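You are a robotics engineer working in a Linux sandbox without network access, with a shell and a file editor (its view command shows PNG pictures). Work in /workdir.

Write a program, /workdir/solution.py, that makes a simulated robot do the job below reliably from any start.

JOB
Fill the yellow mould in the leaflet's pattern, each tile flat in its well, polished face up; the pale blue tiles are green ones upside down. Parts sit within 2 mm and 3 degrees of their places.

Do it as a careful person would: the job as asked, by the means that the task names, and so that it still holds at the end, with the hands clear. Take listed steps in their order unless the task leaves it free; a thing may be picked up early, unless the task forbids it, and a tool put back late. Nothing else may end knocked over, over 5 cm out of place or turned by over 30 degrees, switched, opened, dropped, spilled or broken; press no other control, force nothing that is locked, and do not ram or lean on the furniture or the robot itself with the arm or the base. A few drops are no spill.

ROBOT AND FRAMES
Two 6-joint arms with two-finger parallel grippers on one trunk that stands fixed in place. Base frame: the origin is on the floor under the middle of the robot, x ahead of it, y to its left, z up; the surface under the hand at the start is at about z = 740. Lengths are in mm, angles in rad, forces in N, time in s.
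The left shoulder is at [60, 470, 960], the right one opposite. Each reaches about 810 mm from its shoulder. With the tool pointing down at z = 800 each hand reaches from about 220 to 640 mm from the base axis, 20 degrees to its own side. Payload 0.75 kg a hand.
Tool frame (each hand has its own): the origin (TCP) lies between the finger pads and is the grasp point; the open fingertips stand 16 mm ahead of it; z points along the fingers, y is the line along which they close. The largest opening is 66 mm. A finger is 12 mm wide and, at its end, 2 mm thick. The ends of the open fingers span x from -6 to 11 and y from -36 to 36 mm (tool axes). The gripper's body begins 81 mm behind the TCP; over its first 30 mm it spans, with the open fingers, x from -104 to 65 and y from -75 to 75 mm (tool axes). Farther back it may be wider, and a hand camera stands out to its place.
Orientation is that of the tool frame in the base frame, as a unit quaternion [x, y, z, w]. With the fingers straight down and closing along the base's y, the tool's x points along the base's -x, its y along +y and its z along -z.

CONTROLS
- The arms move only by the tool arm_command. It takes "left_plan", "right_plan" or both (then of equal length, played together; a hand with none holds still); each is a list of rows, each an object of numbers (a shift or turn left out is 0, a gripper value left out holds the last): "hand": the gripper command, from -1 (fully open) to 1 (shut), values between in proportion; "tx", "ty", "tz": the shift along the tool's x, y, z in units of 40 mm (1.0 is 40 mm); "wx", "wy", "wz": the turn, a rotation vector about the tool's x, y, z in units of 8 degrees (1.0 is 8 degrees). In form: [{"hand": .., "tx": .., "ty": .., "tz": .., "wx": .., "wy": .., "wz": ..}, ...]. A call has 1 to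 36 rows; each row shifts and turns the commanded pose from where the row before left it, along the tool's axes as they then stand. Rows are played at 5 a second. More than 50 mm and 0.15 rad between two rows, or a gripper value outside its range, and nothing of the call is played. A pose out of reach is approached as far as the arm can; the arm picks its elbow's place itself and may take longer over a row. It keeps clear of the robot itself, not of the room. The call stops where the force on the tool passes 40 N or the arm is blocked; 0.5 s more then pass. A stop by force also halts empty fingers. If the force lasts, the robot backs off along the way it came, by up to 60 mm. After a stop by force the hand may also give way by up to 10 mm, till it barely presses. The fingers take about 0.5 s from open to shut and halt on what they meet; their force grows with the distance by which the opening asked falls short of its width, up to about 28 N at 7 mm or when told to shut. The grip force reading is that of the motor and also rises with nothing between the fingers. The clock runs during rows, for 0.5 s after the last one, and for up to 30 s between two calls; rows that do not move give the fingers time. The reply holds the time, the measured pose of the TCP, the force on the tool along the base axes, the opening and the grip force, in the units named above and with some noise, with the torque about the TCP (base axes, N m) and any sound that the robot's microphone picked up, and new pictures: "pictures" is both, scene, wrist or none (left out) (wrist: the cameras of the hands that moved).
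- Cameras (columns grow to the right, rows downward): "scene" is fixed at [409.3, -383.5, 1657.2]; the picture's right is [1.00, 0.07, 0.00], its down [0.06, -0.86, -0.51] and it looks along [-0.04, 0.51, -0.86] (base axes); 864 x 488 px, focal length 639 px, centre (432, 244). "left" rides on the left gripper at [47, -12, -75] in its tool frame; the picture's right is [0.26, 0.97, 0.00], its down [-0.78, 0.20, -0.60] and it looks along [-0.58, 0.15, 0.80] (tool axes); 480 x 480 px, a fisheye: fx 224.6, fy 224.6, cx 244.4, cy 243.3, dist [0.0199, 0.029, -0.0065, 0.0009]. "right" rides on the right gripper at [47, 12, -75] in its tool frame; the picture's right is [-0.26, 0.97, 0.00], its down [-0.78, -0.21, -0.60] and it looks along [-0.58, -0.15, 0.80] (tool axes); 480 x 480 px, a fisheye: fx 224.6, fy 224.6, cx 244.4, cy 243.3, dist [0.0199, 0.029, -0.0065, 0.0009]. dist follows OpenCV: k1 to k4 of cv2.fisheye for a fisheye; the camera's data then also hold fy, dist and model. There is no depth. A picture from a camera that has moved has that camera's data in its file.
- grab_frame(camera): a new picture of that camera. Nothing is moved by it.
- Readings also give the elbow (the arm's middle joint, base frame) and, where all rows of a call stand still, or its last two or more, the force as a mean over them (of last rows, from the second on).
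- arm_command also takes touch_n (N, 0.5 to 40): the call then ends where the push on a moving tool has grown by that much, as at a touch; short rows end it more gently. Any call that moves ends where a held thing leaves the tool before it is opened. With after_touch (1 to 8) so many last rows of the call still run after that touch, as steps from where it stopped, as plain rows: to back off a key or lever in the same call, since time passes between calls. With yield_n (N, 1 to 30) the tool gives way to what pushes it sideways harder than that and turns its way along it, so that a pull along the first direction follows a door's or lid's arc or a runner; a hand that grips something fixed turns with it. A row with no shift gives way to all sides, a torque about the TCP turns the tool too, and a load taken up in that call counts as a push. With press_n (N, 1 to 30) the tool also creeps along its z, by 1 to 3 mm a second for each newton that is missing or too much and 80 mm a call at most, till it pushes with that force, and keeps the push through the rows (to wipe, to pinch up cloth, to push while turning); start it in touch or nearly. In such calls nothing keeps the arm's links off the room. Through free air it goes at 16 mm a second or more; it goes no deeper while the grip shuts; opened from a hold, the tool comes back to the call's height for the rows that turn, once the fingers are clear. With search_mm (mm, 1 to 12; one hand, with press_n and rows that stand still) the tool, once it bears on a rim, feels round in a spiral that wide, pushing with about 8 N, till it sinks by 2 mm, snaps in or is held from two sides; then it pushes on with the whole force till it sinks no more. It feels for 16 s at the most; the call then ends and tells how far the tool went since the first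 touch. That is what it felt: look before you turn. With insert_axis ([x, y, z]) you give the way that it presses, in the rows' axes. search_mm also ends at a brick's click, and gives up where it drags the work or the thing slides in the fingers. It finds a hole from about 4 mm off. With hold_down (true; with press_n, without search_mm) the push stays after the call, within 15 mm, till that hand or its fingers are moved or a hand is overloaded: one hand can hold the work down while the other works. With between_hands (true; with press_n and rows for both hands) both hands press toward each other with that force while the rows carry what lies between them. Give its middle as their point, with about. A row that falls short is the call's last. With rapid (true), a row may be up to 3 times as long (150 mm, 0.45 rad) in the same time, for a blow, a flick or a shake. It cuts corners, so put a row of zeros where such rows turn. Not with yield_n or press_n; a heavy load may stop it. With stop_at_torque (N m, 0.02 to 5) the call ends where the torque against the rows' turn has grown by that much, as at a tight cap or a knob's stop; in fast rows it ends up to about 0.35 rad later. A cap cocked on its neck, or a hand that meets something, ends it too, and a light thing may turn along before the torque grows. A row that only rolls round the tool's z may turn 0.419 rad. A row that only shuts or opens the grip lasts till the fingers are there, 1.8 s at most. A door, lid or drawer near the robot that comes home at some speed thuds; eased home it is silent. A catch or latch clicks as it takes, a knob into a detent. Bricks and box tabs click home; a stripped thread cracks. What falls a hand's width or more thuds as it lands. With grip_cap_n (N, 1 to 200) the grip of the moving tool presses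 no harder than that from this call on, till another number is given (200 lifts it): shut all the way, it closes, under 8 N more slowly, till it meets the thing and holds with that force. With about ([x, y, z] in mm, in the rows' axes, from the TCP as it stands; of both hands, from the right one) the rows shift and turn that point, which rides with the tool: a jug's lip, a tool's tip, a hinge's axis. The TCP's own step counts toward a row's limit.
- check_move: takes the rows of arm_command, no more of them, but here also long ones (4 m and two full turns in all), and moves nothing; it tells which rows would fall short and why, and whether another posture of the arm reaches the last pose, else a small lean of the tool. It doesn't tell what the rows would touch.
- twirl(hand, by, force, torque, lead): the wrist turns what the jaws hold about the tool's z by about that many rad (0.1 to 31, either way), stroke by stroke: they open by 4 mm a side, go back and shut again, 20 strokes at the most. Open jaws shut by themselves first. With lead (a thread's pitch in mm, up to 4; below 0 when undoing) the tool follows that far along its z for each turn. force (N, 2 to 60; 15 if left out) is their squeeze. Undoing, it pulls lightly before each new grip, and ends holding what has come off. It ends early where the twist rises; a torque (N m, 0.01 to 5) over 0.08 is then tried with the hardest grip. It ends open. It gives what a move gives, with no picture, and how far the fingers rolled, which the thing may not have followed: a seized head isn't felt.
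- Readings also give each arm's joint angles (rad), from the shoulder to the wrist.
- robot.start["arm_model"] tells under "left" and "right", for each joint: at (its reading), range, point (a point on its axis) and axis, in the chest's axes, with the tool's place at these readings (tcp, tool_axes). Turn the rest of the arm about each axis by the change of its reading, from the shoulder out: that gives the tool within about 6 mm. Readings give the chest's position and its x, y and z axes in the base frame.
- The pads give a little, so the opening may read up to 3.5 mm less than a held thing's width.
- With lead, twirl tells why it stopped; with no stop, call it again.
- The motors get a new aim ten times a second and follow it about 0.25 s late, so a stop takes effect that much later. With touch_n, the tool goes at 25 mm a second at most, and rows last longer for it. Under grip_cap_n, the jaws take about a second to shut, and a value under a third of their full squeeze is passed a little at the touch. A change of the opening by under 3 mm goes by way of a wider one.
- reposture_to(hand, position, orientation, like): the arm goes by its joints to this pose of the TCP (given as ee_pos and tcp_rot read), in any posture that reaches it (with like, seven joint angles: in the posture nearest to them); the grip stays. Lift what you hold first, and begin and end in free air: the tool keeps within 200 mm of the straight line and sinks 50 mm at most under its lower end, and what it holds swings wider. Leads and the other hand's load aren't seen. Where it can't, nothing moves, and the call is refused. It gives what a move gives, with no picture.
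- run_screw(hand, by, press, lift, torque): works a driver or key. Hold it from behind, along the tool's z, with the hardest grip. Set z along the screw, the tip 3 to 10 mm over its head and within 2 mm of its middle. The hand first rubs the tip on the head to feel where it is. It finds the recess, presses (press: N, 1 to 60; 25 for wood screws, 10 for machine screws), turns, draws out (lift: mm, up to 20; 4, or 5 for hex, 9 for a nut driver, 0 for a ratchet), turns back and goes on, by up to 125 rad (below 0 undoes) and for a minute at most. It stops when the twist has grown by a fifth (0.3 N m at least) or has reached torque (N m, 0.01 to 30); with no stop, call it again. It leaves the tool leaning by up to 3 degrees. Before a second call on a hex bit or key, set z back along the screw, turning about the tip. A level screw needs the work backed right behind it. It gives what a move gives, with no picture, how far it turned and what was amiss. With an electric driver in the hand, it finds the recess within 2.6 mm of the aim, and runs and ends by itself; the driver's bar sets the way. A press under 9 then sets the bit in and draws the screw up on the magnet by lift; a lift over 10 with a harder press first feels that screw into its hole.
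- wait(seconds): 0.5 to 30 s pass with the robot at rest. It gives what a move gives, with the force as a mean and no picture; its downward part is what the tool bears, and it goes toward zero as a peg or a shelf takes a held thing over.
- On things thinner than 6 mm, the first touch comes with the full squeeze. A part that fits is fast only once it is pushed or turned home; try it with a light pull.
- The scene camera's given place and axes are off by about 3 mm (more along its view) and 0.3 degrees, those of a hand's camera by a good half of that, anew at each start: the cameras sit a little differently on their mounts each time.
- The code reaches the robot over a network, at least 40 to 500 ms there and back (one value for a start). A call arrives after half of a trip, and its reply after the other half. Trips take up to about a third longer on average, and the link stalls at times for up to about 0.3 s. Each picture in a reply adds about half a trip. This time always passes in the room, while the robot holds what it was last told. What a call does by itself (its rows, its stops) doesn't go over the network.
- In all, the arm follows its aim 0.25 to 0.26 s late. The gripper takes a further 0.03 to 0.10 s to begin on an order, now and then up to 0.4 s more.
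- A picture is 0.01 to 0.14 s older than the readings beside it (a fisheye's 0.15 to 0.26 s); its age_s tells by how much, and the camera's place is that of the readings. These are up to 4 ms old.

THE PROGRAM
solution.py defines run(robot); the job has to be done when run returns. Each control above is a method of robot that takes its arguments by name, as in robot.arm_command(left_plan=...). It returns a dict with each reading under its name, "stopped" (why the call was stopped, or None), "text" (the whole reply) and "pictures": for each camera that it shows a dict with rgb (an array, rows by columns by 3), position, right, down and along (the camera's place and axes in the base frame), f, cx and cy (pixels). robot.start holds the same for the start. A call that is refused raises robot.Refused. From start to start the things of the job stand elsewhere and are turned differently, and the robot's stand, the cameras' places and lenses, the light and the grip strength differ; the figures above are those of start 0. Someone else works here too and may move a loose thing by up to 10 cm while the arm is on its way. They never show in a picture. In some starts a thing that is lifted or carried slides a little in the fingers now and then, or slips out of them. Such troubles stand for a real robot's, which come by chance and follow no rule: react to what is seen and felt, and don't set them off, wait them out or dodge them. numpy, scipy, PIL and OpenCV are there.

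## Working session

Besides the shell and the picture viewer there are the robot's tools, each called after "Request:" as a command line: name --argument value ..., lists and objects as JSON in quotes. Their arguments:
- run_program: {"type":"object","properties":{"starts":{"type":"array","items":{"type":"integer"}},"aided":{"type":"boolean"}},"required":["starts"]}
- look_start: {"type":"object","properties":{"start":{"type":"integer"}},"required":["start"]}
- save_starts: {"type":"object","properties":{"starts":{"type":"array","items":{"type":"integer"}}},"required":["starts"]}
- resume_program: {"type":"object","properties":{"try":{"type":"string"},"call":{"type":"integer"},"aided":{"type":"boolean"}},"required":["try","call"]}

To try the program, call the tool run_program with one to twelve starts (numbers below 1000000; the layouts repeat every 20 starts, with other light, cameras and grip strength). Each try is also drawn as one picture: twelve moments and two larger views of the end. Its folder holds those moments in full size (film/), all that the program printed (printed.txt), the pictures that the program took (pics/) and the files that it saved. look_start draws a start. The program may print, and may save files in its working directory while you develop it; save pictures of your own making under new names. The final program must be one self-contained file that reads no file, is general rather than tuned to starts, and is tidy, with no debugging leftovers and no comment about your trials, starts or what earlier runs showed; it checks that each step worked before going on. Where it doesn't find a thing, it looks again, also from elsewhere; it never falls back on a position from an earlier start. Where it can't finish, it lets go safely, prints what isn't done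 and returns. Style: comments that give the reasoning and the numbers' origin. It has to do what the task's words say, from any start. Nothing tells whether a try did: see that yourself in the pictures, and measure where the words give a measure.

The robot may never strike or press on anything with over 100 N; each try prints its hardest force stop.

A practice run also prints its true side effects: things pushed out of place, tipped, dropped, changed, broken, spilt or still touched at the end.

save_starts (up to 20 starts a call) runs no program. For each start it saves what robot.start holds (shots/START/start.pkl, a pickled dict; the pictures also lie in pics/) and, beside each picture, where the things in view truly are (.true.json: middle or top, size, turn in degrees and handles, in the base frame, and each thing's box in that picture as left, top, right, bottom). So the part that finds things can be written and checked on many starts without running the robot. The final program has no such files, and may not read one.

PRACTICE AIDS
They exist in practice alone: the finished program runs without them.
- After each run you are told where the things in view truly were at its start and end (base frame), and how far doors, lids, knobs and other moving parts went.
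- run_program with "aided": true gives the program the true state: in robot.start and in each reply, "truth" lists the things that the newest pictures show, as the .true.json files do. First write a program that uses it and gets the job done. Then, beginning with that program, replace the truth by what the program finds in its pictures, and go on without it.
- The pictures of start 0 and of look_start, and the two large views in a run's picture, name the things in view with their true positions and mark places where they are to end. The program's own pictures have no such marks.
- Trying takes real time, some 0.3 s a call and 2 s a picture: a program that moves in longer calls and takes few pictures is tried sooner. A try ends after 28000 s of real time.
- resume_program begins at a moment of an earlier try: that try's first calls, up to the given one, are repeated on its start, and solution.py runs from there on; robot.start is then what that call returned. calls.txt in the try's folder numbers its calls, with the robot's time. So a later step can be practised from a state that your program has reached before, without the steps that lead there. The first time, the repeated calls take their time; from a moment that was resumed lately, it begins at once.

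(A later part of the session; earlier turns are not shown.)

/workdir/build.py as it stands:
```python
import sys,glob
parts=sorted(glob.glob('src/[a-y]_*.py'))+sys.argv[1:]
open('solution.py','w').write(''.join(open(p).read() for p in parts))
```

```bash
cd /workdir; ls runs | tail -8; grep -E "harness|NUDGE|Setback|Not done|Traceback" runs/039_start*/log.txt | cut -c1-170 | sed 's#runs/039_start##' | head -150
```

```text
034_start245
034_start248
035_start239
035_start245
039_start1001
039_start1038
039_start239
039_start245
1001/log.txt:[  12    24] harness {(1, 3): 'A', (2, 0): 'A', (3, 2): 'B', (3, 3): 'B', (2, 2): 'B', (2, 1): 'C'}
1001/log.txt:[ 116   193] Setback: harness B(3, 2)
1001/log.txt:[ 129   223]   NUDGE (3, 2)
1001/log.txt:[ 170   282] Setback: harness B(3, 3)
1001/log.txt:[ 180   298]   NUDGE (3, 3)
1001/log.txt:[ 246   407] Setback: harness A(2, 0)
1001/log.txt:[ 256   425]   NUDGE (2, 0)
1001/log.txt:[ 344   555] Setback: harness C(2, 1)
1001/log.txt:[ 365   596] Setback: the grip missed the tile
1001/log.txt:[ 382   629] Setback: the grip missed the tile
1001/log.txt:[ 401   666] Setback: the grip missed the tile
1001/log.txt:[ 454   772] Setback: the grip missed the tile
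1001/log.txt:[ 478   816] Setback: the grip missed the tile
1001/log.txt:[ 494   852] Setback: the grip missed the tile
1001/log.txt:[ 569   958] Setback: the tile in the fingers isn't seen
1001/log.txt:[ 683  1123] Setback: the tile isn't seen
1001/log.txt:[ 734  1219] Setback: harness B(2, 2)
1001/log.txt:[ 773  1294]   NUDGE (2, 2)
1001/log.txt:[ 793  1328] Setback: something is in the hand's way
1001/log.txt:[ 841  1422] Setback: the grip missed the tile
1001/log.txt:[ 882  1511]   NUDGE (2, 2)
1001/log.txt:[ 903  1542] Setback: something is in the hand's way
1001/log.txt:[ 954  1639] Setback: the grip missed the tile
1001/log.txt:[1036  1812]   NUDGE (2, 2)
1001/log.txt:[1056  1841] Setback: something is in the hand's way
1001/log.txt:[1105  1935] Setback: the grip missed the tile
1001/log.txt:[1146  2023]   NUDGE (2, 2)
1001/log.txt:[1171  2058] Setback: something is in the hand's way
1001/log.txt:[1171  2058] Not done: something is in the hand's way. Still to fill: 2/2, 2/1, 3/4, 3/3, 3/2, 3/1, 4/4, 4/3, 4/2, 4/1 (row/column from the far
1038/log.txt:[  13    25] harness {(1, 2): 'A', (3, 3): 'A', (3, 0): 'B', (1, 3): 'B', (2, 2): 'B', (2, 0): 'C'}
1038/log.txt:[  46    77] Setback: harness B(3, 0)
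1038/log.txt:[  59   100]   NUDGE (3, 0)
1038/log.txt:[ 167   276] Setback: harness A(3, 3)
1038/log.txt:[ 177   292]   NUDGE (3, 3)
1038/log.txt:[ 223   357] Setback: harness C(2, 0)
1038/log.txt:[ 244   394] Setback: the grip missed the tile
1038/log.txt:[ 265   432] Setback: the grip missed the tile
1038/log.txt:[ 387   635] Setback: harness B(2, 2)
1038/log.txt:[ 397   651]   NUDGE (2, 2)
1038/log.txt:[ 531   852] Setback: harness A(1, 2)
1038/log.txt:[ 541   869]   NUDGE (1, 2)
1038/log.txt:[ 598   965] Setback: harness B(1, 3)
1038/log.txt:[ 608   980]   NUDGE (1, 3)
239/log.txt:[  12    25] harness {(2, 1): 'A', (1, 3): 'A', (3, 2): 'B', (2, 3): 'B', (0, 1): 'B', (3, 3): 'C'}
239/log.txt:[  86   166] Setback: harness B(3, 2)
239/log.txt:[  96   185]   NUDGE (3, 2)
239/log.txt:[ 137   259] Setback: harness C(3, 3)
239/log.txt:[ 159   304] Setback: the grip missed the tile
239/log.txt:[ 175   343] Setback: something is in the hand's way
239/log.txt:[ 191   380] Setback: something is in the hand's way
239/log.txt:[ 335   659] Setback: harness A(2, 1)
239/log.txt:[ 345   679]   NUDGE (2, 1)
239/log.txt:[ 402   782] Setback: harness B(2, 3)
239/log.txt:[ 412   801]   NUDGE (2, 3)
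239/log.txt:[ 571  1093] Setback: harness A(1, 3)
239/log.txt:[ 581  1112]   NUDGE (1, 3)
239/log.txt:[ 692  1310] Setback: harness B(0, 1)
239/log.txt:[ 707  1348]   NUDGE (0, 1)
245/log.txt:[  12    23] harness {(3, 3): 'A', (1, 3): 'A', (0, 1): 'B', (3, 2): 'B', (2, 2): 'B', (1, 1): 'C'}
245/log.txt:[ 141   218] Setback: harness B(3, 2)
245/log.txt:[ 154   250]   NUDGE (3, 2)
245/log.txt:[ 189   302] Setback: stopped in row 5 (left hand): the held thing left the tool; the commanded pose is now the measured one
245/log.txt:[ 220   353] Setback: harness A(3, 3)
245/log.txt:[ 233   383]   NUDGE (3, 3)
245/log.txt:[ 266   428] Setback: out of reach
245/log.txt:[ 270   433] Setback: out of reach
245/log.txt:[ 296   484] Setback: out of reach
245/log.txt:[ 325   527] Setback: stopped in row 8 (left hand): the held thing left the tool; the commanded pose is now the measured one
245/log.txt:[ 370   606] Setback: harness B(2, 2)
245/log.txt:[ 380   626]   NUDGE (2, 2)
245/log.txt:[ 494   807] Setback: harness C(1, 1)
245/log.txt:[ 537   868] Setback: the fingers don't get to the tile
245/log.txt:[ 580   926] Setback: the fingers don't get to the tile
245/log.txt:[ 605   971] Setback: the grip missed the tile
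245/log.txt:[ 676  1089] Setback: the fingers don't get to the tile
245/log.txt:[ 702  1128] Setback: stopped in row 3 (right hand): the held thing left the tool; the commanded pose is now the measured one
245/log.txt:[ 733  1183] Setback: something is in the hand's way
245/log.txt:[ 772  1238] Setback: something is in the hand's way
245/log.txt:[ 823  1318] Setback: something is in the hand's way
245/log.txt:[ 823  1318] Not done: something is in the hand's way. Still to fill: 3/3, 3/2, 3/1, 4/4, 4/3, 4/2, 4/1 (row/column from the far left)
```

```bash
cd /workdir; python3 build.py; cp solution.py cand_040.py; awk 'length>100' solution.py | wc -l; grep -n "print(" solution.py; wc -l solution.py src/*.py; cat e11.py; sed -n 1,400p src/e_job.py
```

```text
0
1847:                print(f"Setback: {trouble}")
1875:        print(f"Not done: {trouble}. Still to fill: {named(empty) if empty else 'none'}")
1877:        print(f"A tile may not lie flat in: {named(sorted(job.mould.doubtful))}")
1879:        print(f"The mould is left {job.astray():.0f} mm from its place.")
  1880 solution.py
   143 src/a_geom.py
   421 src/b_vision.py
   289 src/c_arm.py
   346 src/d_bench.py
   681 src/e_job.py
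  3760 total


# ---- practice harness: loses tiles in and over the wells
HS=dict(done=set(),rng=None,swap=None)
@patch(Job,'fill')
def _(old,self,well):
    if HS['rng'] is None:
        rng=HS['rng']=np.random.default_rng(int(self.robot.start['left_ee_pos'][0]*10))
        ws=[WELLS[k] for k in rng.permutation(16)]; HS['mode']=dict(zip(ws,'AABBB'))
        HS['mode'][next(w for w in ws[5:] if WELLS.index(w)<10)]='C'; print('harness',HS['mode'])
    if HS['mode'].get(well)=='C' and well not in HS['done'] and not HS['swap']:
        HS['swap']=self.pattern[well]; self.pattern[well]='red' if HS['swap']!='red' else 'cream'
    return old(self,well)
@patch(Job,'seat')
def _(old,self,arm,tile,well):
    m=HS['mode'].get(well)
    if m in ('A','C') and well not in HS['done']:
        HS['done'].add(well)
        if m=='C': self.pattern[well]=HS['swap']
        raise Trouble('harness '+m+str(well))
    if arm is None: print('  NUDGE',well)
    return old(self,arm,tile,well)
@patch(Job,'sight')
def _(old,self,arm,thing,*a):
    r=old(self,arm,thing,*a); well=getattr(self,'cur',None)
    if arm.held and thing is self.mould and well and HS['mode'].get(well)=='B' and well not in HS['done'] and arm.held.T[2,3]<770:
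        HS['done'].add(well); arm.play([arm.aim],OPEN); raise Trouble('harness B'+str(well))
    return r


# ---------------------------------------------------------------- handling the tiles

GRIP_DEPTH = 4.5    # of the fingertips below a tile's top: they don't fit between seated tiles
HOVER = 30.0        # above a tile, for the picture that the grasp is aimed by
PICK_OPENINGS = (64.0, 56.0)           # the narrow one fits where something lies close by
RELEASE_OPENING = 59.0
LEANS = np.arange(-45, 36, 5) * DEG    # a leaning hand reaches farther,
LEANING = (LEANS / DEG) ** 2 / 25      # but grips less surely and sees less; in units of effort
REGRIP = 20.0                          # what it costs in these units to put a tile down on the way

# A well has 0.75 mm of play, about what the arm scatters by. So the tile goes in tilted, with
# its lowest corner toward the wells that are still empty: that corner dips into the well well
# clear of its walls and is then pushed up to them, and the tile drops flat when it is let go.
LOW = np.array([-1.0, 1.0])
LOW_CORNER = np.r_[24 * LOW, -4.0]
TILT = turn(*np.cross(UP, unit(np.r_[LOW, 0])) * 9 * DEG)
MAX_DEPTH = 7.5       # deeper fingertips land on the ribs before that corner is in
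EASY_REACH = 600.0    # from the shoulder, for a hand that needn't lean
EASY_NEAR = 300.0     # the least x at which the hand clears the platform however it is turned
RUN_UP = 8.0          # between the fingers and the mould's rim as they go down to push it
MAX_SETBACKS = 8      # for one well


def grasp_pose(T, side, lean, above=0.0):
    """The tool's pose for gripping a tile at T; a leaning fingertip has one corner lower."""
    depth = GRIP_DEPTH - 2.5 * abs(np.sin(lean)) - above
    return (T @ shift(0, 0, 4 - depth) @ turn(0, 0, side * np.pi / 2) @ DOWN
            @ turn(0, lean, 0) @ shift(*-TIP))


def entry(mould, well, sideways, height):
    """The tilted tile with its low corner so far toward the well's corner, and over the ribs."""
    corner = np.r_[LOW * (24 + np.asarray(sideways)), RIB_TOP + height - WELL_FLOOR - 4]
    return placed(mould, well) @ shift(*corner) @ TILT @ shift(*-LOW_CORNER)


def grip_depth(arm):
    """How far below the held tile's top the fingertips reach."""
    return 4 - apply(inv(arm.grasp), TIP + [(-TIP_HALF, 0, 0), (TIP_HALF, 0, 0)])[:, 2].min()


def holding(arm, tip=0.0):
    """The tool's pose in the frame of the place where it is to put its tile.

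    If the hand is tipped about the line on which its fingers close, the tile stands on one edge.
    """
    tool = inv(arm.grasp)
    return shift(0, 0, 24 * abs(np.sin(tip))) @ turn(*tip * tool[:3, 1]) @ tool


def best_quarter(arm, T, above, tip=0.0):
    """(effort, turn): the easiest of the four turns in which the held tile can come to T."""
    hold, turns = holding(arm, tip), [turn(0, 0, k * np.pi / 2) for k in range(4)]
    return min(((arm.effort(T @ Q @ hold, raised(T @ Q @ hold, above)), Q) for Q in turns),
               key=lambda option: option[0])


class Job(Bench):
    def __init__(self, robot):
        super().__init__(robot)
        self.pattern = {}
        self.home = None         # where the mould lay when the robot first touched it
        # What has been tried for the present well, so that the next try goes another way.
        self.failures, self.tried = [], Counter()

    def failed_near(self, G, angle=np.pi):
        return sum(distance(G, F) < 20 and abs(wrap(yaw_of(G) - yaw_of(F), np.pi)) < angle
                   for F in self.failures)

    def obstacles(self, P, tile):
        """The height of what the map has at these points beside a tile, or within 4 mm of them."""
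        seated = [Thing("green", placed(self.mould, well)) for well in self.mould.filled]
        near = [other for other in seated + self.loose if 0 < distance(other.T, tile.T) < 80]
        heights = [(thing.outside(P) < 4) * thing.corners()[:, 2].max()
                   for thing in self.racks + [self.mould] + near]
        heights += [over_rails(rack, P, 4) * RAIL_TOP for rack in self.racks]
        return np.maximum(np.max(heights, axis=0), TABLE)

    def best_side(self, arm, T, lean, tile=None):
        """(effort, side) of the easiest grasp at T; of a tile, one where the fingers have room.

        Sides count quarter turns. A far tile may be taken askew, so that the hand leans straight
        toward the shoulder; the fingers turn it square as they shut.
        """
        tips = TIP + [(x, y, 0) for x in (-TIP_HALF, TIP_HALF) for y in (-35, -27, 27, 35)]
        skews = (0, -0.2, 0.2) if tile and lean < -30 * DEG else (0,)
        options = []
        for side, skew in itertools.product(range(4), skews):
            G = grasp_pose(T, side + skew, lean)
            effort = arm.effort(G, grasp_pose(T, side + skew, lean, HOVER))
            if tile and effort < np.inf:
                P = apply(G, tips)
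                effort += 8 * max(0, (self.obstacles(P, tile) - P[:, 2]).max())
                effort += 15 * self.failed_near(G, 45 * DEG) + 50 * abs(skew)
            options.append((effort, side + skew))
        return min(options)

    def efforts(self, arm, T, tile=None):
        """For each of the leans, the effort with which this arm holds a tile at T."""
        return np.array([self.best_side(arm, T, lean, tile)[0] for lean in LEANS])

    def placing(self, well):
        """For each arm, its efforts at this well. The tile's tilt suits the left arm."""
        target = entry(self.mould, well, 0, 0)
        return {arm: self.efforts(arm, target) + 8 * (arm is self.right) for arm in self.arms}

    def best_arm(self, placing):
        return min(self.arms, key=lambda arm: (LEANING + placing[arm]).min())

    def grip(self, arm, tile, side, lean):
        """From over a tile just sighted, guides the open fingers down beside it and shuts them."""
        for attempt in range(6):      # the height has to be closest: it decides the grip's depth
            # A tile that has fallen into a well stands out by 3.6 mm, of which 3 can be gripped.
            sunk = np.clip(RIB_TOP + 0.6 + GRIP_DEPTH - 4 - tile.T[2, 3], 0, GRIP_DEPTH - 3)
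            goal = grasp_pose(tile.T, side, lean, sunk * (self.mould.outside(tile.T[:3, 3]) < 0))
            miss = inv(goal) @ arm.pose
            along, across, high = turn(0, lean, 0)[:3, :3] @ (apply(miss, TIP) - TIP)
            turned = np.linalg.norm(rotvec(miss[:3, :3])) / DEG
            slack = max(1, attempt / 2)    # a finger may have come to rest on something
            if abs(high) < slack and abs(across) < 2.5 and abs(along) < 3.5 and turned < 2 * slack:
                break
            if np.hypot(along, across) > 12 or turned > 8 or high > HOVER + 12:
                if arm.posture(goal) is None:
                    raise Trouble("the tile isn't where it can be gripped so")
                arm.step(grasp_pose(tile.T, side, lean, HOVER))
                self.sight(arm, tile, 15)
            else:
                arm.settle(goal, (2, 2, 0.7, 1.5), tile.T[:3, :3])
                self.sight(arm, tile)
        else:
            raise Trouble("the fingers don't get to the tile")
        arm.play([arm.aim], SHUT, still=0)
        if not arm.grips:
            raise Trouble("the grip missed the tile")
        # Shutting centres the tile between the fingers and squares it with them.
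        grasp = inv(arm.pose) @ tile.T
        across = max(itertools.chain(grasp[:3, :2].T, -grasp[:3, :2].T), key=lambda axis: axis[1])
        normal = grasp[:3, 2]
        arm.grasp = pose(rot(normal * (np.cross(across, (0, 1, 0)) @ normal)) @ grasp[:3, :3],
                         grasp[:3, 3] * (1, 0, 1))
        arm.held = tile

    def needs_nudge(self, tile):
        """Whether a dropped tile lies all but in the next well. Nudges and grips take turns."""
        well = self.empty_wells()[0]
        home = placed(self.mould, well)
        askew = abs(wrap(yaw_of(tile.T) - yaw_of(home), np.pi / 2))
        return (tile.colour == self.pattern[well] and distance(tile.T, home) < 7 and askew < 8 * DEG
                and 2 * self.tried["nudge"] <= self.failed_near(home))

    def pick(self, arm, tile, lean):
        """Takes a loose tile and lifts it clear."""
        side = self.best_side(arm, tile.T, lean, tile)[1]
        G = grasp_pose(tile.T, side, lean)
        opening = PICK_OPENINGS[self.failed_near(G, 45 * DEG) % 2]
        self.failures.append(G)     # unless it ends in the well
        self.go(arm, grasp_pose(tile.T, side, lean, HOVER), grip_for(opening))
        self.sight(arm, tile, 30)
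        if arm.posture(grasp_pose(tile.T, side, lean)) is None or self.needs_nudge(tile):
            return      # it lies off its place on the map, and that calls for another plan
        self.grip(arm, tile, side, lean)
        self.loose.remove(tile)
        tile.level = None
        arm.step(raised(arm.pose, 25))

    def let_go(self, arm, away):
        arm.held = None
        arm.play([arm.aim], grip_for(RELEASE_OPENING), still=1)
        arm.step(shift(*away) @ arm.pose)

    def carry(self, arm, T, above, tip=0.0):
        """Brings the tile over the pose T, turned by the quarter turns that suit the arm best."""
        arm.grasp = arm.grasp @ inv(best_quarter(arm, T, above, tip)[1])
        self.go(arm, raised(T @ holding(arm, tip), above))

    def check_face(self, arm):
        """Finds out afresh which face of a green tile in the fingers is up."""
        arm.held.colour = "blue"
        self.look(arm)
        if arm.held.colour == "blue":       # tipped a little, a face no longer mirrors the lamp
            arm.step(min((arm.pose @ turn(tip, 0, 0) for tip in (-0.3, 0.3)), key=arm.stretch))
            self.look(arm)

    def insert(self, arm, well):
        """Puts the held tile into this well, unless it turns out to show another colour."""
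        tile, mould = arm.held, self.mould

        def move(sideways, height, within, tries=3):
            goal = entry(mould, well, sideways, height) @ holding(arm)
            if not arm.reaches(goal):
                raise Trouble("the well is out of reach")
            arm.settle(goal, within, mould.T[:3, :3], tries)

        def state(reach=0):
            """Where the low corner is, as entry counts it, and by what angle the tile is askew."""
            self.sight(arm, mould, reach)
            if grip_depth(arm) > MAX_DEPTH + 0.5:
                raise Trouble("the tile has slid up between the fingers")
            T = inv(placed(mould, well)) @ tile.T
            corner = apply(T, LOW_CORNER)
            return (corner[:2] * LOW - 24, corner[2] + WELL_FLOOR + 4 - RIB_TOP,
                    abs(yaw_of(T @ inv(TILT))) / DEG)

        self.carry(arm, entry(mould, well, -2, 0), 70)    # high enough to see most of the mould
        if tile.colour == "green":
            self.check_face(arm)
        off = np.linalg.norm(state(30)[0])
        if tile.colour != self.pattern[well]:
            return
        if off > 15:
            move(-2, 30, (3, 3, 3, 2))
            state(10)
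        self.note_home()      # each tile pushes the mould along by a millimetre or two
        # The low corner starts 3 mm from both walls, dips as far below the ribs' tops, and is then
        # aimed a little past the walls, so that it ends against them.
        move(-2.3, 12, 0, 1)
        pushes = 0
        for _ in range(8):
            move(-2.3, 3.5, (1.5, 1.5, 1.8, 0.6))
            sideways, height, askew = state()
            if abs(sideways + 2.3).max() > 2.0 or height > 7 or askew > 1.0:
                continue
            move(-2.0, -2.8, (9, 9, 1.0, 9))
            for _ in range(2):
                move(1.5, -3.3, (1.3, 1.3, 1.2, 9))
                sideways, height, askew = state()
                # The walls stop the corner at 0.75; one that is farther or higher rides on a rib.
                if height > -1.4 or sideways.max() > 1.8 or askew > 1.6:
                    break
                # A gap that outlasts pushes is the picture's error: the mould merely slides along.
                if sideways.min() > -1.0 - 0.7 * pushes:
                    self.let_go(arm, 25 * UP)
                    return self.seat(arm, tile, well)
                pushes += 1
            arm.step(raised(arm.pose, 3.5 - height))
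        raise Trouble("the tile doesn't go into its well")

    def stands_out(self, arm, well):
        """For the mould's x and y: whether the tile in this well may rest on a rib that way.

        The camera looks from the side of the low corner, which is in, across the tile.
        """
        mould, T = self.mould, arm.pose
        side = np.sign(mould.T[:3, :2] @ LOW @ T[:3, 1])
        ray, eye = T[:3, :3] @ (-0.05, -0.3 * side, 1), apply(T, arm.mount[:3, 3])
        spot = apply(placed(mould, well), 4 * UP)
        T = arm.drawn_in(shift(*spot - eye + ray * (eye - spot)[2] / ray[2]) @ T, -5)
        if clear_of_platform(T):
            arm.step(T)
        pic, tile = self.sight(arm, mould, 10), mould.filled[well]
        tile.T = placed(mould, well)
        if face_share(pic, tile, ["mould"]) > 0.15:
            raise Trouble("the tile isn't in its well")
        sides = sides_in_place(pic, tile.T)
        return np.fmin(sides[:2], sides[2:]) != 1

    def straddle(self, well, axis, height, way=(0, 0)):
        """Lowers open fingers to this height on both sides of a well, along the mould's x or y.

        Returns the arm that did, or None if neither gets there and on along the way.
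        """
        def goal(side, lean, above=0.0):
            lowest = WELL_FLOOR + 8 - GRIP_DEPTH - (TIP_HALF - 2.5) * abs(np.sin(lean))
            return grasp_pose(placed(self.mould, well), side, lean, height - lowest + above)

        def cost(arm, side, lean):
            G = goal(side, lean)
            effort = arm.effort(G, raised(G, 25), shift(*way, 0) @ G)
            return effort + 8 * abs(lean) + (arm is self.right)

        options = itertools.product(self.arms, (1 - axis, 3 - axis), LEANS)
        arm, side, lean = min(options, key=lambda option: cost(*option))
        if cost(arm, side, lean) == np.inf:
            return None
        self.go(arm, goal(side, lean, 70), OPEN)
        self.sight(arm, self.mould, 30)
        above = 10
        for _ in range(6):
            arm.settle(goal(side, lean, above), (1, 1, 0.6, 0.7), np.eye(3))
            self.sight(arm, self.mould)
            miss = difference(arm.pose, goal(side, lean))
            if np.all(abs(miss) < doubts(1.3, 0.7, 0.8, 0.8)):
                break
            above = 10 * (np.hypot(*miss[:2]) > 5)
        if np.any(abs(miss) > doubts(3, 2, 2, 2)):
            raise Trouble("the fingers don't get to the well")
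        return arm

    def pinch(self, arm, opening):
        """Closes the fingers this far. The robot may report that what they met has given way."""
        with suppress(Trouble):
            arm.play([arm.aim], grip_for(opening))

    def seat(self, arm, tile, well):
        """Checks that the tile lies in its well, and nudges it in if it doesn't.

        The fingers close just above the seated tiles: they push what stands out toward the
        well's middle, and pass over it once it has dropped. With no arm given, they do so at once.
        """
        self.mould.filled[well] = tile
        self.mould.doubtful.add(well)
        try:
            out = self.stands_out(arm, well) if arm else np.ones(2, bool)
            for _ in range(2):
                if not out.any():
                    break
                for axis in np.argsort(~out):
                    if nudging := self.straddle(well, axis, WELL_FLOOR + 8 + 1.2):
                        arm = nudging
                        self.pinch(arm, 45)
                        self.let_go(arm, 25 * UP)
                if arm is None:
                    raise Trouble("the well is out of reach")
                out = self.stands_out(arm, well)
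        except Trouble:
            del self.mould.filled[well]
            raise
        if not out.any():
            self.mould.doubtful.remove(well)
        self.failures, self.tried = [], Counter()

    def may_slide(self, way, gap):
        """Whether the mould can go this way and keep this gap to what lies around it."""
        corners = self.mould.corners()[[0, 2, 6, 4], :2]
        rim = np.vstack([np.linspace(a, b, 12) for a, b in zip(corners, np.roll(corners, 1, 0))])
        P = np.vstack([rim + share * way for share in (0.3, 0.6, 1)])
        return all(thing.outside(P).min() > gap for thing in self.racks + self.loose)

    def slide(self, arm, way):
        """Moves the hand along the table in short steps, each of which corrects its height."""
        start, steps = arm.pose, int(np.hypot(*way) / 25) + 1
        for share in np.linspace(0, 1, steps + 1)[1:]:
            arm.step(shift(*share * way, 0) @ start)

    def shift_mould(self):
        """Slides the mould if its empty wells are too far or too near for a steady hand."""
        mould, before = self.mould, self.mould.T
        wells = np.array([placed(mould, well)[:2, 3] for well in self.empty_wells()])

        def strain(way):      # the tile's tilt suits the left arm
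            far = np.min([np.linalg.norm(wells + way - arm.shoulder[:2], axis=1)
                          + 35 * (arm is self.right) for arm in self.arms], axis=0).max()
            return max(far - EASY_REACH, 2 * (EASY_NEAR - (wells + way)[:, 0].min()), 0)

        def free(way):
            x = mould.corners()[:, 0] + way[0]
            on_table = self.x_range[0] - 12 < x.min() and x.max() < self.x_range[1] + 17
            return on_table and self.may_slide(way, 18)

        stay = np.zeros(2)
        if strain(stay) < 60:
            return
        ways = map(np.array, itertools.product(range(-150, 41, 10), range(-80, 121, 10)))
        way = min([stay, *filter(free, ways)], key=lambda way: strain(way) + 0.1 * np.hypot(*way))
        row = 0 if way[0] < 0 else 3      # drawn by its leading row, it follows straight
        if strain(way) > strain(stay) - 20 or any((row, j) in mould.filled for j in range(4)):
            return
        if arm := self.straddle((row, 2), 1, WELL_FLOOR + 1.3):
            if distance(mould.T, before) > 40:
                raise Trouble("the mould has been moved")
            self.note_home()
            self.pinch(arm, PITCH - 2.5)      # a light grip on the ribs beside that well
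            self.slide(arm, way)
            mould.T = shift(*way, 0) @ mould.T
            self.let_go(arm, 25 * UP)
            self.sight(arm, mould, 60, self.view(arm, *mould.T[:2, 3]))

    def note_home(self):
        if self.home is None:
            self.home = self.mould.T

    def astray(self):
        """How far the mould has come from there."""
        return 0 if self.home is None else distance(self.mould.T, self.home)

    def push_home(self):
        """Pushes the full mould toward its old place, with both open fingers against its rim.

        The push aims through the mould's middle, so it doesn't turn it; and within 27 degrees of
        square to the rim, so the fingers don't slip along it. Returns whether there was a way.
        """
        mould, before = self.mould, self.mould.T
        rest = apply(inv(before), self.home[:3, 3])[:2]
        for axis in np.argsort(-abs(rest)):
            square, along = np.eye(2)[[axis, 1 - axis]]
            length = abs(rest[axis])
            if length < 15:
                break
            heading = np.sign(rest) * square + np.clip(rest / length, -0.5, 0.5) * along
            ahead, spot = before[:2, :2] @ heading, -heading * (mould.half[0] + RUN_UP + TIP_HALF)
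            tips = apply(before, [(*spot + y * along, 0) for y in (-35, 35)])
            if (not self.may_slide(length * ahead, 6)
                    or any(thing.outside(tips).min() < 15 for thing in self.racks + self.loose)):
                continue
            way = (RUN_UP + length) * ahead
            if arm := self.straddle(spot / PITCH + 1.5, 1 - axis, TABLE + 3.2, way):
                if distance(mould.T, before) > 30:
                    raise Trouble("the mould has been moved")
```

```bash
cd /workdir; sed -n 400,700p src/e_job.py
```

```text
                    raise Trouble("the mould has been moved")
                self.slide(arm, way)
                mould.T = shift(*length * ahead, 0) @ mould.T
                self.slide(arm, -RUN_UP * ahead)      # rising against the rim would lift it
                self.sight(arm, mould, 60, self.view(arm, *mould.T[:2, 3]))
                return True
        return False

    def free_spots(self, giver, taker):
        """Places where one arm may put a tile down for the other, or for itself; handiest first.

        On the table a tile needs 34 mm around it and the open fingers 36; 65 mm leave a clear view.
        """
        slots = [rack.T @ shift(x, y, RAIL_TOP + 4 - rack.T[2, 3]) for rack in self.racks
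                 for x, y in SLOTS]
        spots = [(T, 0) for T in slots if all(distance(T, tile.T) > 55 for tile in self.loose)]
        xs, ys = np.arange(self.x_range[0] + 40, 520, 20), range(-300, 301, 10)   # both arms' reach
        for x, y in itertools.product(xs, ys):
            room = min(thing.outside((x, y)) for thing in self.racks + [self.mould] + self.loose)
            if room > 42:
                yaw = np.arctan2(y - taker.shoulder[1], x - taker.shoulder[0])
                spots.append((flat(x, y, TABLE + 4, wrap(yaw, np.pi / 2)), max(0, 65 - room)))

        def strain(T, tight):
            far = [np.linalg.norm(T[:2, 3] - arm.shoulder[:2]) for arm in (taker, giver)]
            return max(far[0], far[1] - 60, 450) + 2 * max(0, EASY_NEAR - T[0, 3]) + 3 * tight

        return [T for T, _ in sorted(spots, key=lambda spot: strain(*spot))]

    def set_down(self, arm, well, planned=None):
        """Puts the held tile where it can be taken again for this well."""
        tile = arm.held
        spots = self.free_spots(arm, self.best_arm(self.placing(well)) if well else arm)
        spots = [planned] * (planned is not None) + spots
        # If no place is within reach with the tile level, it goes down tipped and falls flat.
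        for tip, spot in itertools.product(sorted(np.arange(-5, 6) / 5, key=abs), spots):
            if best_quarter(arm, spot, 110, tip)[0] < np.inf:
                break
        else:
            raise Trouble("there is no free place for the tile")
        beside = min(self.racks + [self.mould], key=lambda thing: thing.outside(spot[:3, 3]))
        place = inv(beside.T) @ spot
        self.carry(arm, spot, 110, tip)
        with suppress(Trouble):     # a tile that can't be measured has to be put down all the same
            self.sight(arm, beside, 20)
        if not arm.grips:
            raise Trouble("the tile has left the fingers")
        spot = beside.T @ place
        arm.step(raised(spot, 15) @ holding(arm, tip))
        with suppress(Trouble):     # it may touch down early
            arm.settle(raised(spot, 0.3) @ holding(arm, tip), (3, 3, 1, 2), np.eye(3))
        self.let_go(arm, 30 * UP)
        tile.T, tile.level = spot, spot[2, 3]
        self.loose.append(tile)

    def hand_over(self, giver, well):
        """Turns the held tile over: the other hand takes it from below, across the first grip."""
        tile, taker = giver.held, self.other(giver)
        lean = LEANS[np.argmin(LEANING + np.minimum(self.placing(well)[taker], 2 * REGRIP))]
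        over = turn(np.pi, 0, 0)
        # The hands meet midway between the arms, high enough to be level over the work even if
        # the tile arrives 15 mm too low.
        facing = shift(400, 0, 925) @ turn(-giver.side * np.pi / 2, 0, 0)
        across = int(abs(giver.grasp[1, 1]) > 0.7)
        options = []
        for roll, side in itertools.product(np.arange(8) * np.pi / 4, (across, across + 2)):
            T = facing @ turn(0, 0, roll)
            G = grasp_pose(T @ over, side, lean)
            effort = giver.effort(T @ inv(giver.grasp))
            effort += taker.effort(raised(G, -15), grasp_pose(T @ over, side, lean, 120))
            effort += 3 * G[0, 0]      # a camera that looks toward the wall sees the tile best
            options.append((effort + 2 * self.tried[roll, side], roll, side))
        effort, roll, side = min(options)
        if effort == np.inf:
            raise Trouble("the tile can't be handed over")
        self.tried[roll, side] += 1
        self.park(taker)
        self.parked.clear()
        giver.travel(facing @ turn(0, 0, roll) @ inv(giver.grasp), 910)
        self.look(giver)
        turned = Thing("shaded", tile.T @ over)
        turned.level = None
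        taker.travel(grasp_pose(turned.T, side, lean, 110), 910, grip_for(66))
        taker.step(grasp_pose(turned.T, side, lean, 55))
        self.sight(taker, turned, 40)
        self.grip(taker, turned, side, lean)
        turned.colour = "green"    # this is checked before it goes in
        self.let_go(giver, 60 * tile.T[:3, 2])
        taker.step(shift(*60 * turned.T[:3, 2]) @ taker.pose)

    def plan(self, well):
        """The way to this well: (tile, arm, lean, where to put it down for a new grip or None).

        The tiles are shared out among all empty wells of the colour, so that each stays with a
        well that its arm reaches.
        """
        colour = self.pattern[well]
        placings = [self.placing(w) for w in self.empty_wells() if self.pattern[w] == colour]
        over = [tile for tile in self.loose if tile.outside(placed(self.mould, well)[:3, 3]) < 22]
        tiles = [tile for tile in self.loose if LOOKS[tile.colour] == LOOKS[colour] or tile in over]

        @functools.cache
        def relays(giver, taker):
            return [(T, self.efforts(giver, T), self.efforts(taker, T))
                    for T in self.free_spots(giver, taker)[:3]]

        def ways(tile, picking, placing):
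            taker = self.best_arm(placing)
            for arm in self.arms:
                if tile.colour == "blue":
                    after = np.minimum(placing[self.other(arm)], 2 * REGRIP) + LEANING
                    yield picking[arm] + after.min(), arm, None
                    continue
                yield picking[arm] + placing[arm], arm, None
                for T, giving, taking in relays(arm, taker):
                    after = REGRIP + LEANING + taking + placing[taker]
                    yield picking[arm] - LEANING / 2 + giving + after.min(), arm, T

        costs, plans = np.zeros((len(tiles), len(placings))), []
        for tile, row in zip(tiles, costs):
            picking = {arm: LEANING + self.efforts(arm, tile.T, tile) for arm in self.arms}
            best = [min(ways(tile, picking, placing), key=lambda way: way[0].min())
                    for placing in placings]
            row[:] = [min(cost.min(), 1e3) for cost, _, _ in best]
            cost, arm, spot = best[0]
            plans.append((tile, arm, LEANS[cost.argmin()], spot) if row[0] < 1e3 else None)
            if plans[-1]:
                # This well comes first. A tile that has dropped is in the way, so it gets the first
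                # two tries; and three more, whatever its colour, if it lies over this well.
                tries = 2 * (tile.level != RAIL_TOP + 4) + 3 * (tile in over)
                row[0] += 50 * (self.failed_near(tile.T) - tries) - 1e4
        if not any(plans):
            raise Trouble(f"no {colour} tile can be brought to the next well")
        rows, columns = linear_sum_assignment(costs)
        return plans[rows[columns.argmin()]]

    def fill(self, well):
        """Makes the next move toward filling this well."""
        colour, spot = self.pattern[well], None
        if not any(arm.held for arm in self.arms):
            for tile in filter(self.needs_nudge, self.loose):
                self.tried["nudge"] += 1
                self.loose.remove(tile)
                return self.seat(None, tile, well)
            self.shift_mould()
            tile, arm, lean, spot = self.plan(well)
            self.pick(arm, tile, lean)
        arm = self.left if self.left.held else self.right
        if not arm.held:
            return
        if arm.held.colour == "blue":
            self.hand_over(arm, well)
        elif (arm.held.colour == colour and spot is None and grip_depth(arm) < MAX_DEPTH and
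              best_quarter(arm, entry(self.mould, well, 0, 0), 70)[0] < np.inf):
            self.insert(arm, well)
        else:
            self.set_down(arm, well, spot)

    def back_off(self):
        """Opens the empty hands, and draws the working ones back along their fingers."""
        for arm in self.arms:
            if not arm.grips:
                arm.held = None
            if not arm.held:
                arm.play([arm.aim], OPEN)
            if arm not in self.parked:
                arm.step(arm.pose @ shift(0, 0, -30))

    def topple(self, tile):
        """Tips over a tile that stands on an edge, toward the side where it has more room.

        The shut fingertips pass through it 10 mm under its top, well above all that lies flat.
        """
        middle, normal = tile.T[:3, 3], unit(tile.T[:3, 2] * (1, 1, 0))

        def stroke(way, side, lean):
            return [grasp_pose(shift(*middle + along * way + 14 * UP), side, lean)
                    for along in (-30, 20)]

        def cost(arm, way, side, lean):
            room = min(thing.outside(middle + 55 * way)
                       for thing in self.racks + [self.mould] + self.loose)
            return arm.effort(*stroke(way, side, lean)) + 8 * abs(lean) - min(room, 20) / 4

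        options = itertools.product(self.arms, (normal, -normal), range(4), LEANS)
        arm, *how = min(options, key=lambda option: cost(*option))
        if cost(arm, *how) == np.inf:
            return
        start, end = stroke(*how)
        self.go(arm, raised(start, 40), SHUT)
        arm.settle(start, (4, 4, 3, 5), np.eye(3))
        self.slide(arm, (end - start)[:2, 3])
        arm.step(raised(end, 40))

    def recover(self, well, setbacks):
        """Looks at things afresh. Every other time, a tile that can be measured stays in hand."""
        self.back_off()
        for arm in self.arms:
            if arm.held:
                with suppress(Trouble):
                    self.sight(arm, self.mould, 60, self.view(arm, *self.mould.T[:2, 3]))
                    if setbacks % 2:
                        return
                if not arm.grips:
                    raise Trouble("the tile has left the fingers")
                self.set_down(arm, well)
        # A false find may hide a lost tile, so at some point the whole table is searched anyway.
        if upright := self.survey(everywhere=setbacks == MAX_SETBACKS // 2):
            for tile in upright:
                self.topple(tile)
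            self.survey(everywhere=False)

    def check_all(self):
        """A last look at the whole mould: a well that shows another colour counts as empty."""
        for well in sorted(self.mould.doubtful):
            self.seat(None, self.mould.filled[well], well)
        pic = self.sight(self.left, self.mould, 60, self.view(self.left, *self.mould.T[:2, 3]))
        for well, tile in list(self.mould.filled.items()):
            tile.T = placed(self.mould, well)
            wrong = [name for name in ("mould", "red", "green") if name != tile.colour]
            if face_share(pic, tile, wrong) > 0.5:
                del self.mould.filled[well]
                raise Trouble("a well doesn't show its tile")

    def finish(self):
        self.check_all()
        for _ in range(4):
            if self.astray() < 33 or not self.push_home():     # 50 mm would count as out of place
                break

    def work(self):
        """Fills well after well, and looks afresh after each setback."""
        self.first_map()
        self.pattern = self.read_pattern()
        moves, setbacks, unsure = Counter(), Counter(), True
        while True:
            well = next(iter(self.empty_wells()), None)
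            moves[well] += 1
            try:
                if unsure:
                    self.recover(well, setbacks[well])
                    unsure = False
                if well is None:
                    return self.finish()
                if moves[well] > 4 * MAX_SETBACKS:
                    raise Trouble("the tile doesn't get to its well")
                self.fill(well)
            except (Trouble, self.robot.Refused) as trouble:
                print(f"Setback: {trouble}")
                setbacks[well] += 1
                unsure = True
                if setbacks[well] > MAX_SETBACKS:
                    raise

    def withdraw(self):
        """Leaves the hands empty and clear of the work."""
        with suppress(Trouble, self.robot.Refused):
            self.back_off()
        for arm in sorted(self.arms, key=lambda arm: not arm.held):
            with suppress(Trouble, self.robot.Refused):
                if arm.held:
                    self.set_down(arm, None)
            with suppress(Trouble, self.robot.Refused):
                self.park(arm)


def named(wells):
    return ", ".join(f"{4 - i}/{4 - j}" for i, j in wells) + " (row/column from the far left)"


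def run(robot):
    job = Job(robot)
    try:
        job.work()
    except (Trouble, robot.Refused) as trouble:
        empty = job.empty_wells() if job.mould else WELLS
        print(f"Not done: {trouble}. Still to fill: {named(empty) if empty else 'none'}")
    if job.mould and job.mould.doubtful:
        print(f"A tile may not lie flat in: {named(sorted(job.mould.doubtful))}")
    if job.astray() > 45:
        print(f"The mould is left {job.astray():.0f} mm from its place.")
    job.withdraw()
```

```bash
cd /workdir; awk -F'[][ ]+' '$2>=690 && $2<=905' runs/039_start1001/log.txt | cut -c1-190 | grep -v -E "^\S*\s*\S*\s*\S*\s+(step|settle|play)" | head -120
```

```text
[ 690  1133]     match rack  60 0.98 [ 0.2 -0.0 -0.0] [-0.3  0.1 -0.0]
[ 690  1133]   scan [('r', 1.0, 380, 350), ('g', 1.98, 309, 445), ('b', 0.94, 459, 342), ('c', 1.99, 469, 429), ('c', 2.0, 469, 429)]
[ 693  1139]     match rack  60 0.99 [-0.3  0.0 -0.3] [ 0.1  0.1 -0.0]
[ 693  1139]   scan [('r', 1.84, 589, -116), ('g', 2.0, 508, -205), ('b', 1.99, 347, -208), ('b', 1.95, 506, -116), ('c', 2.0, 425, -117), ('c', 2.0, 425, -117)]
[ 696  1147]     match mould  60 0.82 [-0.4 -0.6 -0.1] [-0.1 -0.3  0.1]
[ 696  1147]   scan [('r', 0.99, 381, 348), ('b', 0.97, 459, 340), ('c', 0.77, 467, 421)]
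[ 698  1150]     match mould  60 0.86 [ 0.3  0.4 -0.2] [0.1 0.2 0.0]
[ 698  1150]   scan [('c', 0.95, 425, -116), ('c', 0.95, 425, -116)]
[ 701  1156]   scan [('b', 0.95, 342, -209)]
[ 703  1159]   scan [('b', 0.96, 500, -107), ('b', 0.94, 342, -197), ('b', 1.42, 500, -191), ('c', 0.99, 423, -109), ('c', 1.0, 423, -109)]
[ 706  1166]   scan []
[ 708  1168]   scan [('r', 0.8, 380, 352), ('b', 0.98, 309, 447), ('c', 1.0, 469, 429), ('c', 0.99, 469, 429)]
[ 710  1172]   scan [('b', 0.94, 309, 446)]
[ 713  1178]   scan [('r', 0.92, 582, -126), ('b', 1.0, 507, -211), ('b', 1.0, 505, -126)]
[ 715  1181]   scan [('r', 0.95, 585, -115), ('b', 1.0, 506, -115), ('b', 0.99, 349, -206), ('b', 0.99, 506, -202), ('c', 1.0, 425, -115), ('c', 1.0, 425, -117)]
[ 718  1189]   scan [('r', 0.99, 381, 347), ('b', 0.98, 460, 339)]
[ 720  1192]   scan [('b', 0.99, 460, 343), ('c', 1.0, 468, 429), ('c', 1.0, 468, 429)]
[ 722  1195]   scan [('c', 0.91, 470, 428), ('c', 0.91, 470, 430)]
[ 722  1195]     match green  0 0.14 [0.0 0.0 0.0] [0.0 0.0 0.0]
[ 722  1195]     match green  0 0.07 [0.0 0.0 0.0] [0.0 0.0 0.0]
[ 722  1195]     match green  0 0.14 [0.0 0.0 0.0] [0.0 0.0 0.0]
[ 722  1195]     match green  0 0.13 [0.0 0.0 0.0] [0.0 0.0 0.0]
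[ 722  1195]     match green  0 0.13 [0.0 0.0 0.0] [0.0 0.0 0.0]
[ 722  1195]     match green  0 0.12 [0.0 0.0 0.0] [0.0 0.0 0.0]
[ 722  1195]     match green  0 0.01 [0.0 0.0 0.0] [0.0 0.0 0.0]
[ 722  1195]     match green  0 0.14 [0.0 0.0 0.0] [0.0 0.0 0.0]
[ 722  1195]     match green  0 0.05 [0.0 0.0 0.0] [0.0 0.0 0.0]
[ 722  1195]     match green  0 0.02 [0.0 0.0 0.0] [0.0 0.0 0.0]
[ 722  1195]     match green  0 0.04 [0.0 0.0 0.0] [0.0 0.0 0.0]
[ 722  1195]     match green  0 0.01 [0.0 0.0 0.0] [0.0 0.0 0.0]
[ 722  1195]     match green  0 0.01 [0.0 0.0 0.0] [0.0 0.0 0.0]
[ 722  1195]     match green  0 0.03 [0.0 0.0 0.0] [0.0 0.0 0.0]
[ 722  1195]     match green  0 0.06 [0.0 0.0 0.0] [0.0 0.0 0.0]
[ 722  1195]     match green  0 0.03 [0.0 0.0 0.0] [0.0 0.0 0.0]
[ 722  1195]     match green  0 0.00 [0.0 0.0 0.0] [0.0 0.0 0.0]
[ 722  1195]     match green  0 0.00 [0.0 0.0 0.0] [0.0 0.0 0.0]
[ 722  1195]     match green  0 0.00 [0.0 0.0 0.0] [0.0 0.0 0.0]
[ 722  1195]     match green  0 0.05 [0.0 0.0 0.0] [0.0 0.0 0.0]
[ 722  1195]     match green  0 0.08 [0.0 0.0 0.0] [0.0 0.0 0.0]
[ 722  1195]     match green  0 0.12 [0.0 0.0 0.0] [0.0 0.0 0.0]
[ 722  1195]     match green  0 0.09 [0.0 0.0 0.0] [0.0 0.0 0.0]
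[ 722  1195]     match green  0 0.04 [0.0 0.0 0.0] [0.0 0.0 0.0]
[ 722  1195]     match green  0 0.38 [0.0 0.0 0.0] [0.0 0.0 0.0]
[ 722  1195]     match green  0 0.26 [0.0 0.0 0.0] [0.0 0.0 0.0]
[ 722  1195]     match green  0 0.25 [0.0 0.0 0.0] [0.0 0.0 0.0]
[ 722  1195]     match green  0 0.22 [0.0 0.0 0.0] [0.0 0.0 0.0]
[ 722  1195]     match green  0 0.31 [0.0 0.0 0.0] [0.0 0.0 0.0]
[ 722  1195]     match green  0 0.23 [0.0 0.0 0.0] [0.0 0.0 0.0]
[ 722  1195]     match green  0 0.18 [0.0 0.0 0.0] [0.0 0.0 0.0]
[ 722  1195]     match green  0 0.72 [-0.8 -3.0 -2.0] [4.8 0.6 1.6]
[ 722  1195]     match green  0 0.15 [0.0 0.0 0.0] [0.0 0.0 0.0]
[ 722  1195]     match green  0 0.12 [0.0 0.0 0.0] [0.0 0.0 0.0]
[ 722  1195]     match green  0 0.09 [0.0 0.0 0.0] [0.0 0.0 0.0]
[ 722  1195]     match green  0 0.10 [0.0 0.0 0.0] [0.0 0.0 0.0]
[ 722  1195]     match green  0 0.15 [0.0 0.0 0.0] [0.0 0.0 0.0]
[ 722  1195]     match green  0 0.43 [0.0 0.0 0.0] [0.0 0.0 0.0]
[ 722  1195]     match green  0 0.44 [0.0 0.0 0.0] [0.0 0.0 0.0]
[ 722  1195]     match green  0 0.40 [0.0 0.0 0.0] [0.0 0.0 0.0]
[ 722  1195]     match green  0 0.12 [0.0 0.0 0.0] [0.0 0.0 0.0]
[ 722  1195]     match green  0 0.07 [0.0 0.0 0.0] [0.0 0.0 0.0]
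[ 722  1195]     match green  0 0.10 [0.0 0.0 0.0] [0.0 0.0 0.0]
[ 722  1195]     match green  0 0.10 [0.0 0.0 0.0] [0.0 0.0 0.0]
[ 722  1195]     match green  0 0.16 [0.0 0.0 0.0] [0.0 0.0 0.0]
[ 722  1195]     match green  0 0.28 [0.0 0.0 0.0] [0.0 0.0 0.0]
[ 722  1195]     match green  0 0.36 [0.0 0.0 0.0] [0.0 0.0 0.0]
[ 722  1195]     match green  0 0.42 [0.0 0.0 0.0] [0.0 0.0 0.0]
[ 722  1195]     match green  0 0.00 [0.0 0.0 0.0] [0.0 0.0 0.0]
[ 722  1195]     match green  0 0.00 [0.0 0.0 0.0] [0.0 0.0 0.0]
[ 722  1195]     match green  0 0.01 [0.0 0.0 0.0] [0.0 0.0 0.0]
[ 722  1195]     match green  0 0.00 [0.0 0.0 0.0] [0.0 0.0 0.0]
[ 722  1195]     match green  0 0.00 [0.0 0.0 0.0] [0.0 0.0 0.0]
[ 722  1195]     match green  0 0.00 [0.0 0.0 0.0] [0.0 0.0 0.0]
[ 722  1195]     match green  0 0.00 [0.0 0.0 0.0] [0.0 0.0 0.0]
[ 722  1195]     match green  0 0.00 [0.0 0.0 0.0] [0.0 0.0 0.0]
[ 722  1195]     match green  0 0.00 [0.0 0.0 0.0] [0.0 0.0 0.0]
[ 722  1195]     match green  0 0.00 [0.0 0.0 0.0] [0.0 0.0 0.0]
[ 722  1195]     match green  0 0.00 [0.0 0.0 0.0] [0.0 0.0 0.0]
[ 722  1195]     match green  0 0.00 [0.0 0.0 0.0] [0.0 0.0 0.0]
[ 722  1195]     match green  0 0.00 [0.0 0.0 0.0] [0.0 0.0 0.0]
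[ 722  1195]     match green  0 0.00 [0.0 0.0 0.0] [0.0 0.0 0.0]
[ 722  1195]     match green  0 0.00 [0.0 0.0 0.0] [0.0 0.0 0.0]
[ 722  1195]     match green  0 0.00 [0.0 0.0 0.0] [0.0 0.0 0.0]
[ 722  1195]     match green  0 0.00 [0.0 0.0 0.0] [0.0 0.0 0.0]
[ 722  1195]     match green  0 0.00 [0.0 0.0 0.0] [0.0 0.0 0.0]
[ 722  1195]     match green  0 0.00 [0.0 0.0 0.0] [0.0 0.0 0.0]
[ 722  1195]     match green  0 0.00 [0.0 0.0 0.0] [0.0 0.0 0.0]
[ 722  1195]     match green  0 0.00 [0.0 0.0 0.0] [0.0 0.0 0.0]
[ 722  1195]     match green  0 0.00 [0.0 0.0 0.0] [0.0 0.0 0.0]
[ 722  1195]     match green  0 0.00 [0.0 0.0 0.0] [0.0 0.0 0.0]
[ 722  1195]     match green  0 0.00 [0.0 0.0 0.0] [0.0 0.0 0.0]
[ 722  1195]     match green  0 0.00 [0.0 0.0 0.0] [0.0 0.0 0.0]
[ 722  1195]     match green  0 0.00 [0.0 0.0 0.0] [0.0 0.0 0.0]
[ 722  1195]     match green  0 0.00 [0.0 0.0 0.0] [0.0 0.0 0.0]
[ 722  1195]     match green  0 0.00 [0.0 0.0 0.0] [0.0 0.0 0.0]
[ 722  1195]     match green  0 0.00 [0.0 0.0 0.0] [0.0 0.0 0.0]
[ 722  1195]     match green  0 0.00 [0.0 0.0 0.0] [0.0 0.0 0.0]
[ 722  1195]     match green  0 0.00 [0.0 0.0 0.0] [0.0 0.0 0.0]
[ 722  1195]     match green  0 0.00 [0.0 0.0 0.0] [0.0 0.0 0.0]
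[ 722  1195]   loose 9 [('c', 425, -117, 760.0), ('c', 469, 429, 760.0), ('g', 508, -205, 760.0), ('b', 347, -208, 760.0), ('g', 309, 445, 760.0), ('b', 506, -116, 760.0), ('r', 380, 350, 76
[ 722  1195] (2, 2) red red False left 0
[ 722  1195]   pick
[ 724  1205]     match red  30 0.89 [ 1.0 -0.1  0.1] [-0.0 -0.1 -0.2]
[ 724  1205]   grip
[ 726  1207]     match red  0 1.00 [ 0.1 -0.1  0.2] [-0.0  0.0 -0.1]
[ 727  1209]   gripped 47.0 depth 5.1
[ 728  1210]   insert
[ 730  1213]     match mould  30 0.99 [ 0.3 -0.2 -0.0] [ 0.2 -0.0  0.0]
[ 730  1213]    state [-1.4 -3.8] h 69.4 [ 0.1  0.1 -0.1] depth 5.1
[ 733  1216]     match mould  0 0.92 [0.0 0.0 0.2] [-0.1 -0.1 -0.1]
[ 733  1216]    state [-1.9 -1.5] h 3.3 [0.3 0.2 0.3] depth 5.1
[ 734  1219] Setback: harness B(2, 2)
[ 734  1219]   recover
[ 737  1223]   survey
[ 739  1225]     match mould  60 0.69 [-0.5 -0.1 -0.2] [ 0.0 -0.0  0.1]
[ 739  1225]   scan [('r', 1.9, 453, 170), ('g', 1.81, 459, 341)]
[ 741  1229]     match rack  60 0.99 [-0.2 -0.1  0.1] [-0.1  0.1 -0.1]
[ 741  1229]   scan [('g', 1.95, 309, 445), ('b', 0.95, 457, 342), ('c', 1.99, 469, 429), ('c', 2.0, 469, 429)]
[ 744  1236]     match rack  60 0.99 [0.6 0.1 0.1] [-0.0 -0.2 -0.1]
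[ 744  1236]   scan [('r', 1.83, 590, -117), ('g', 1.99, 509, -205), ('b', 1.99, 348, -208), ('b', 1.92, 507, -116), ('c', 1.99, 426, -117), ('c', 2.0, 426, -117)]
[ 747  1244]     match mould  60 0.81 [0.1 0.1 0.1] [ 0.0 -0.2 -0.0]
```

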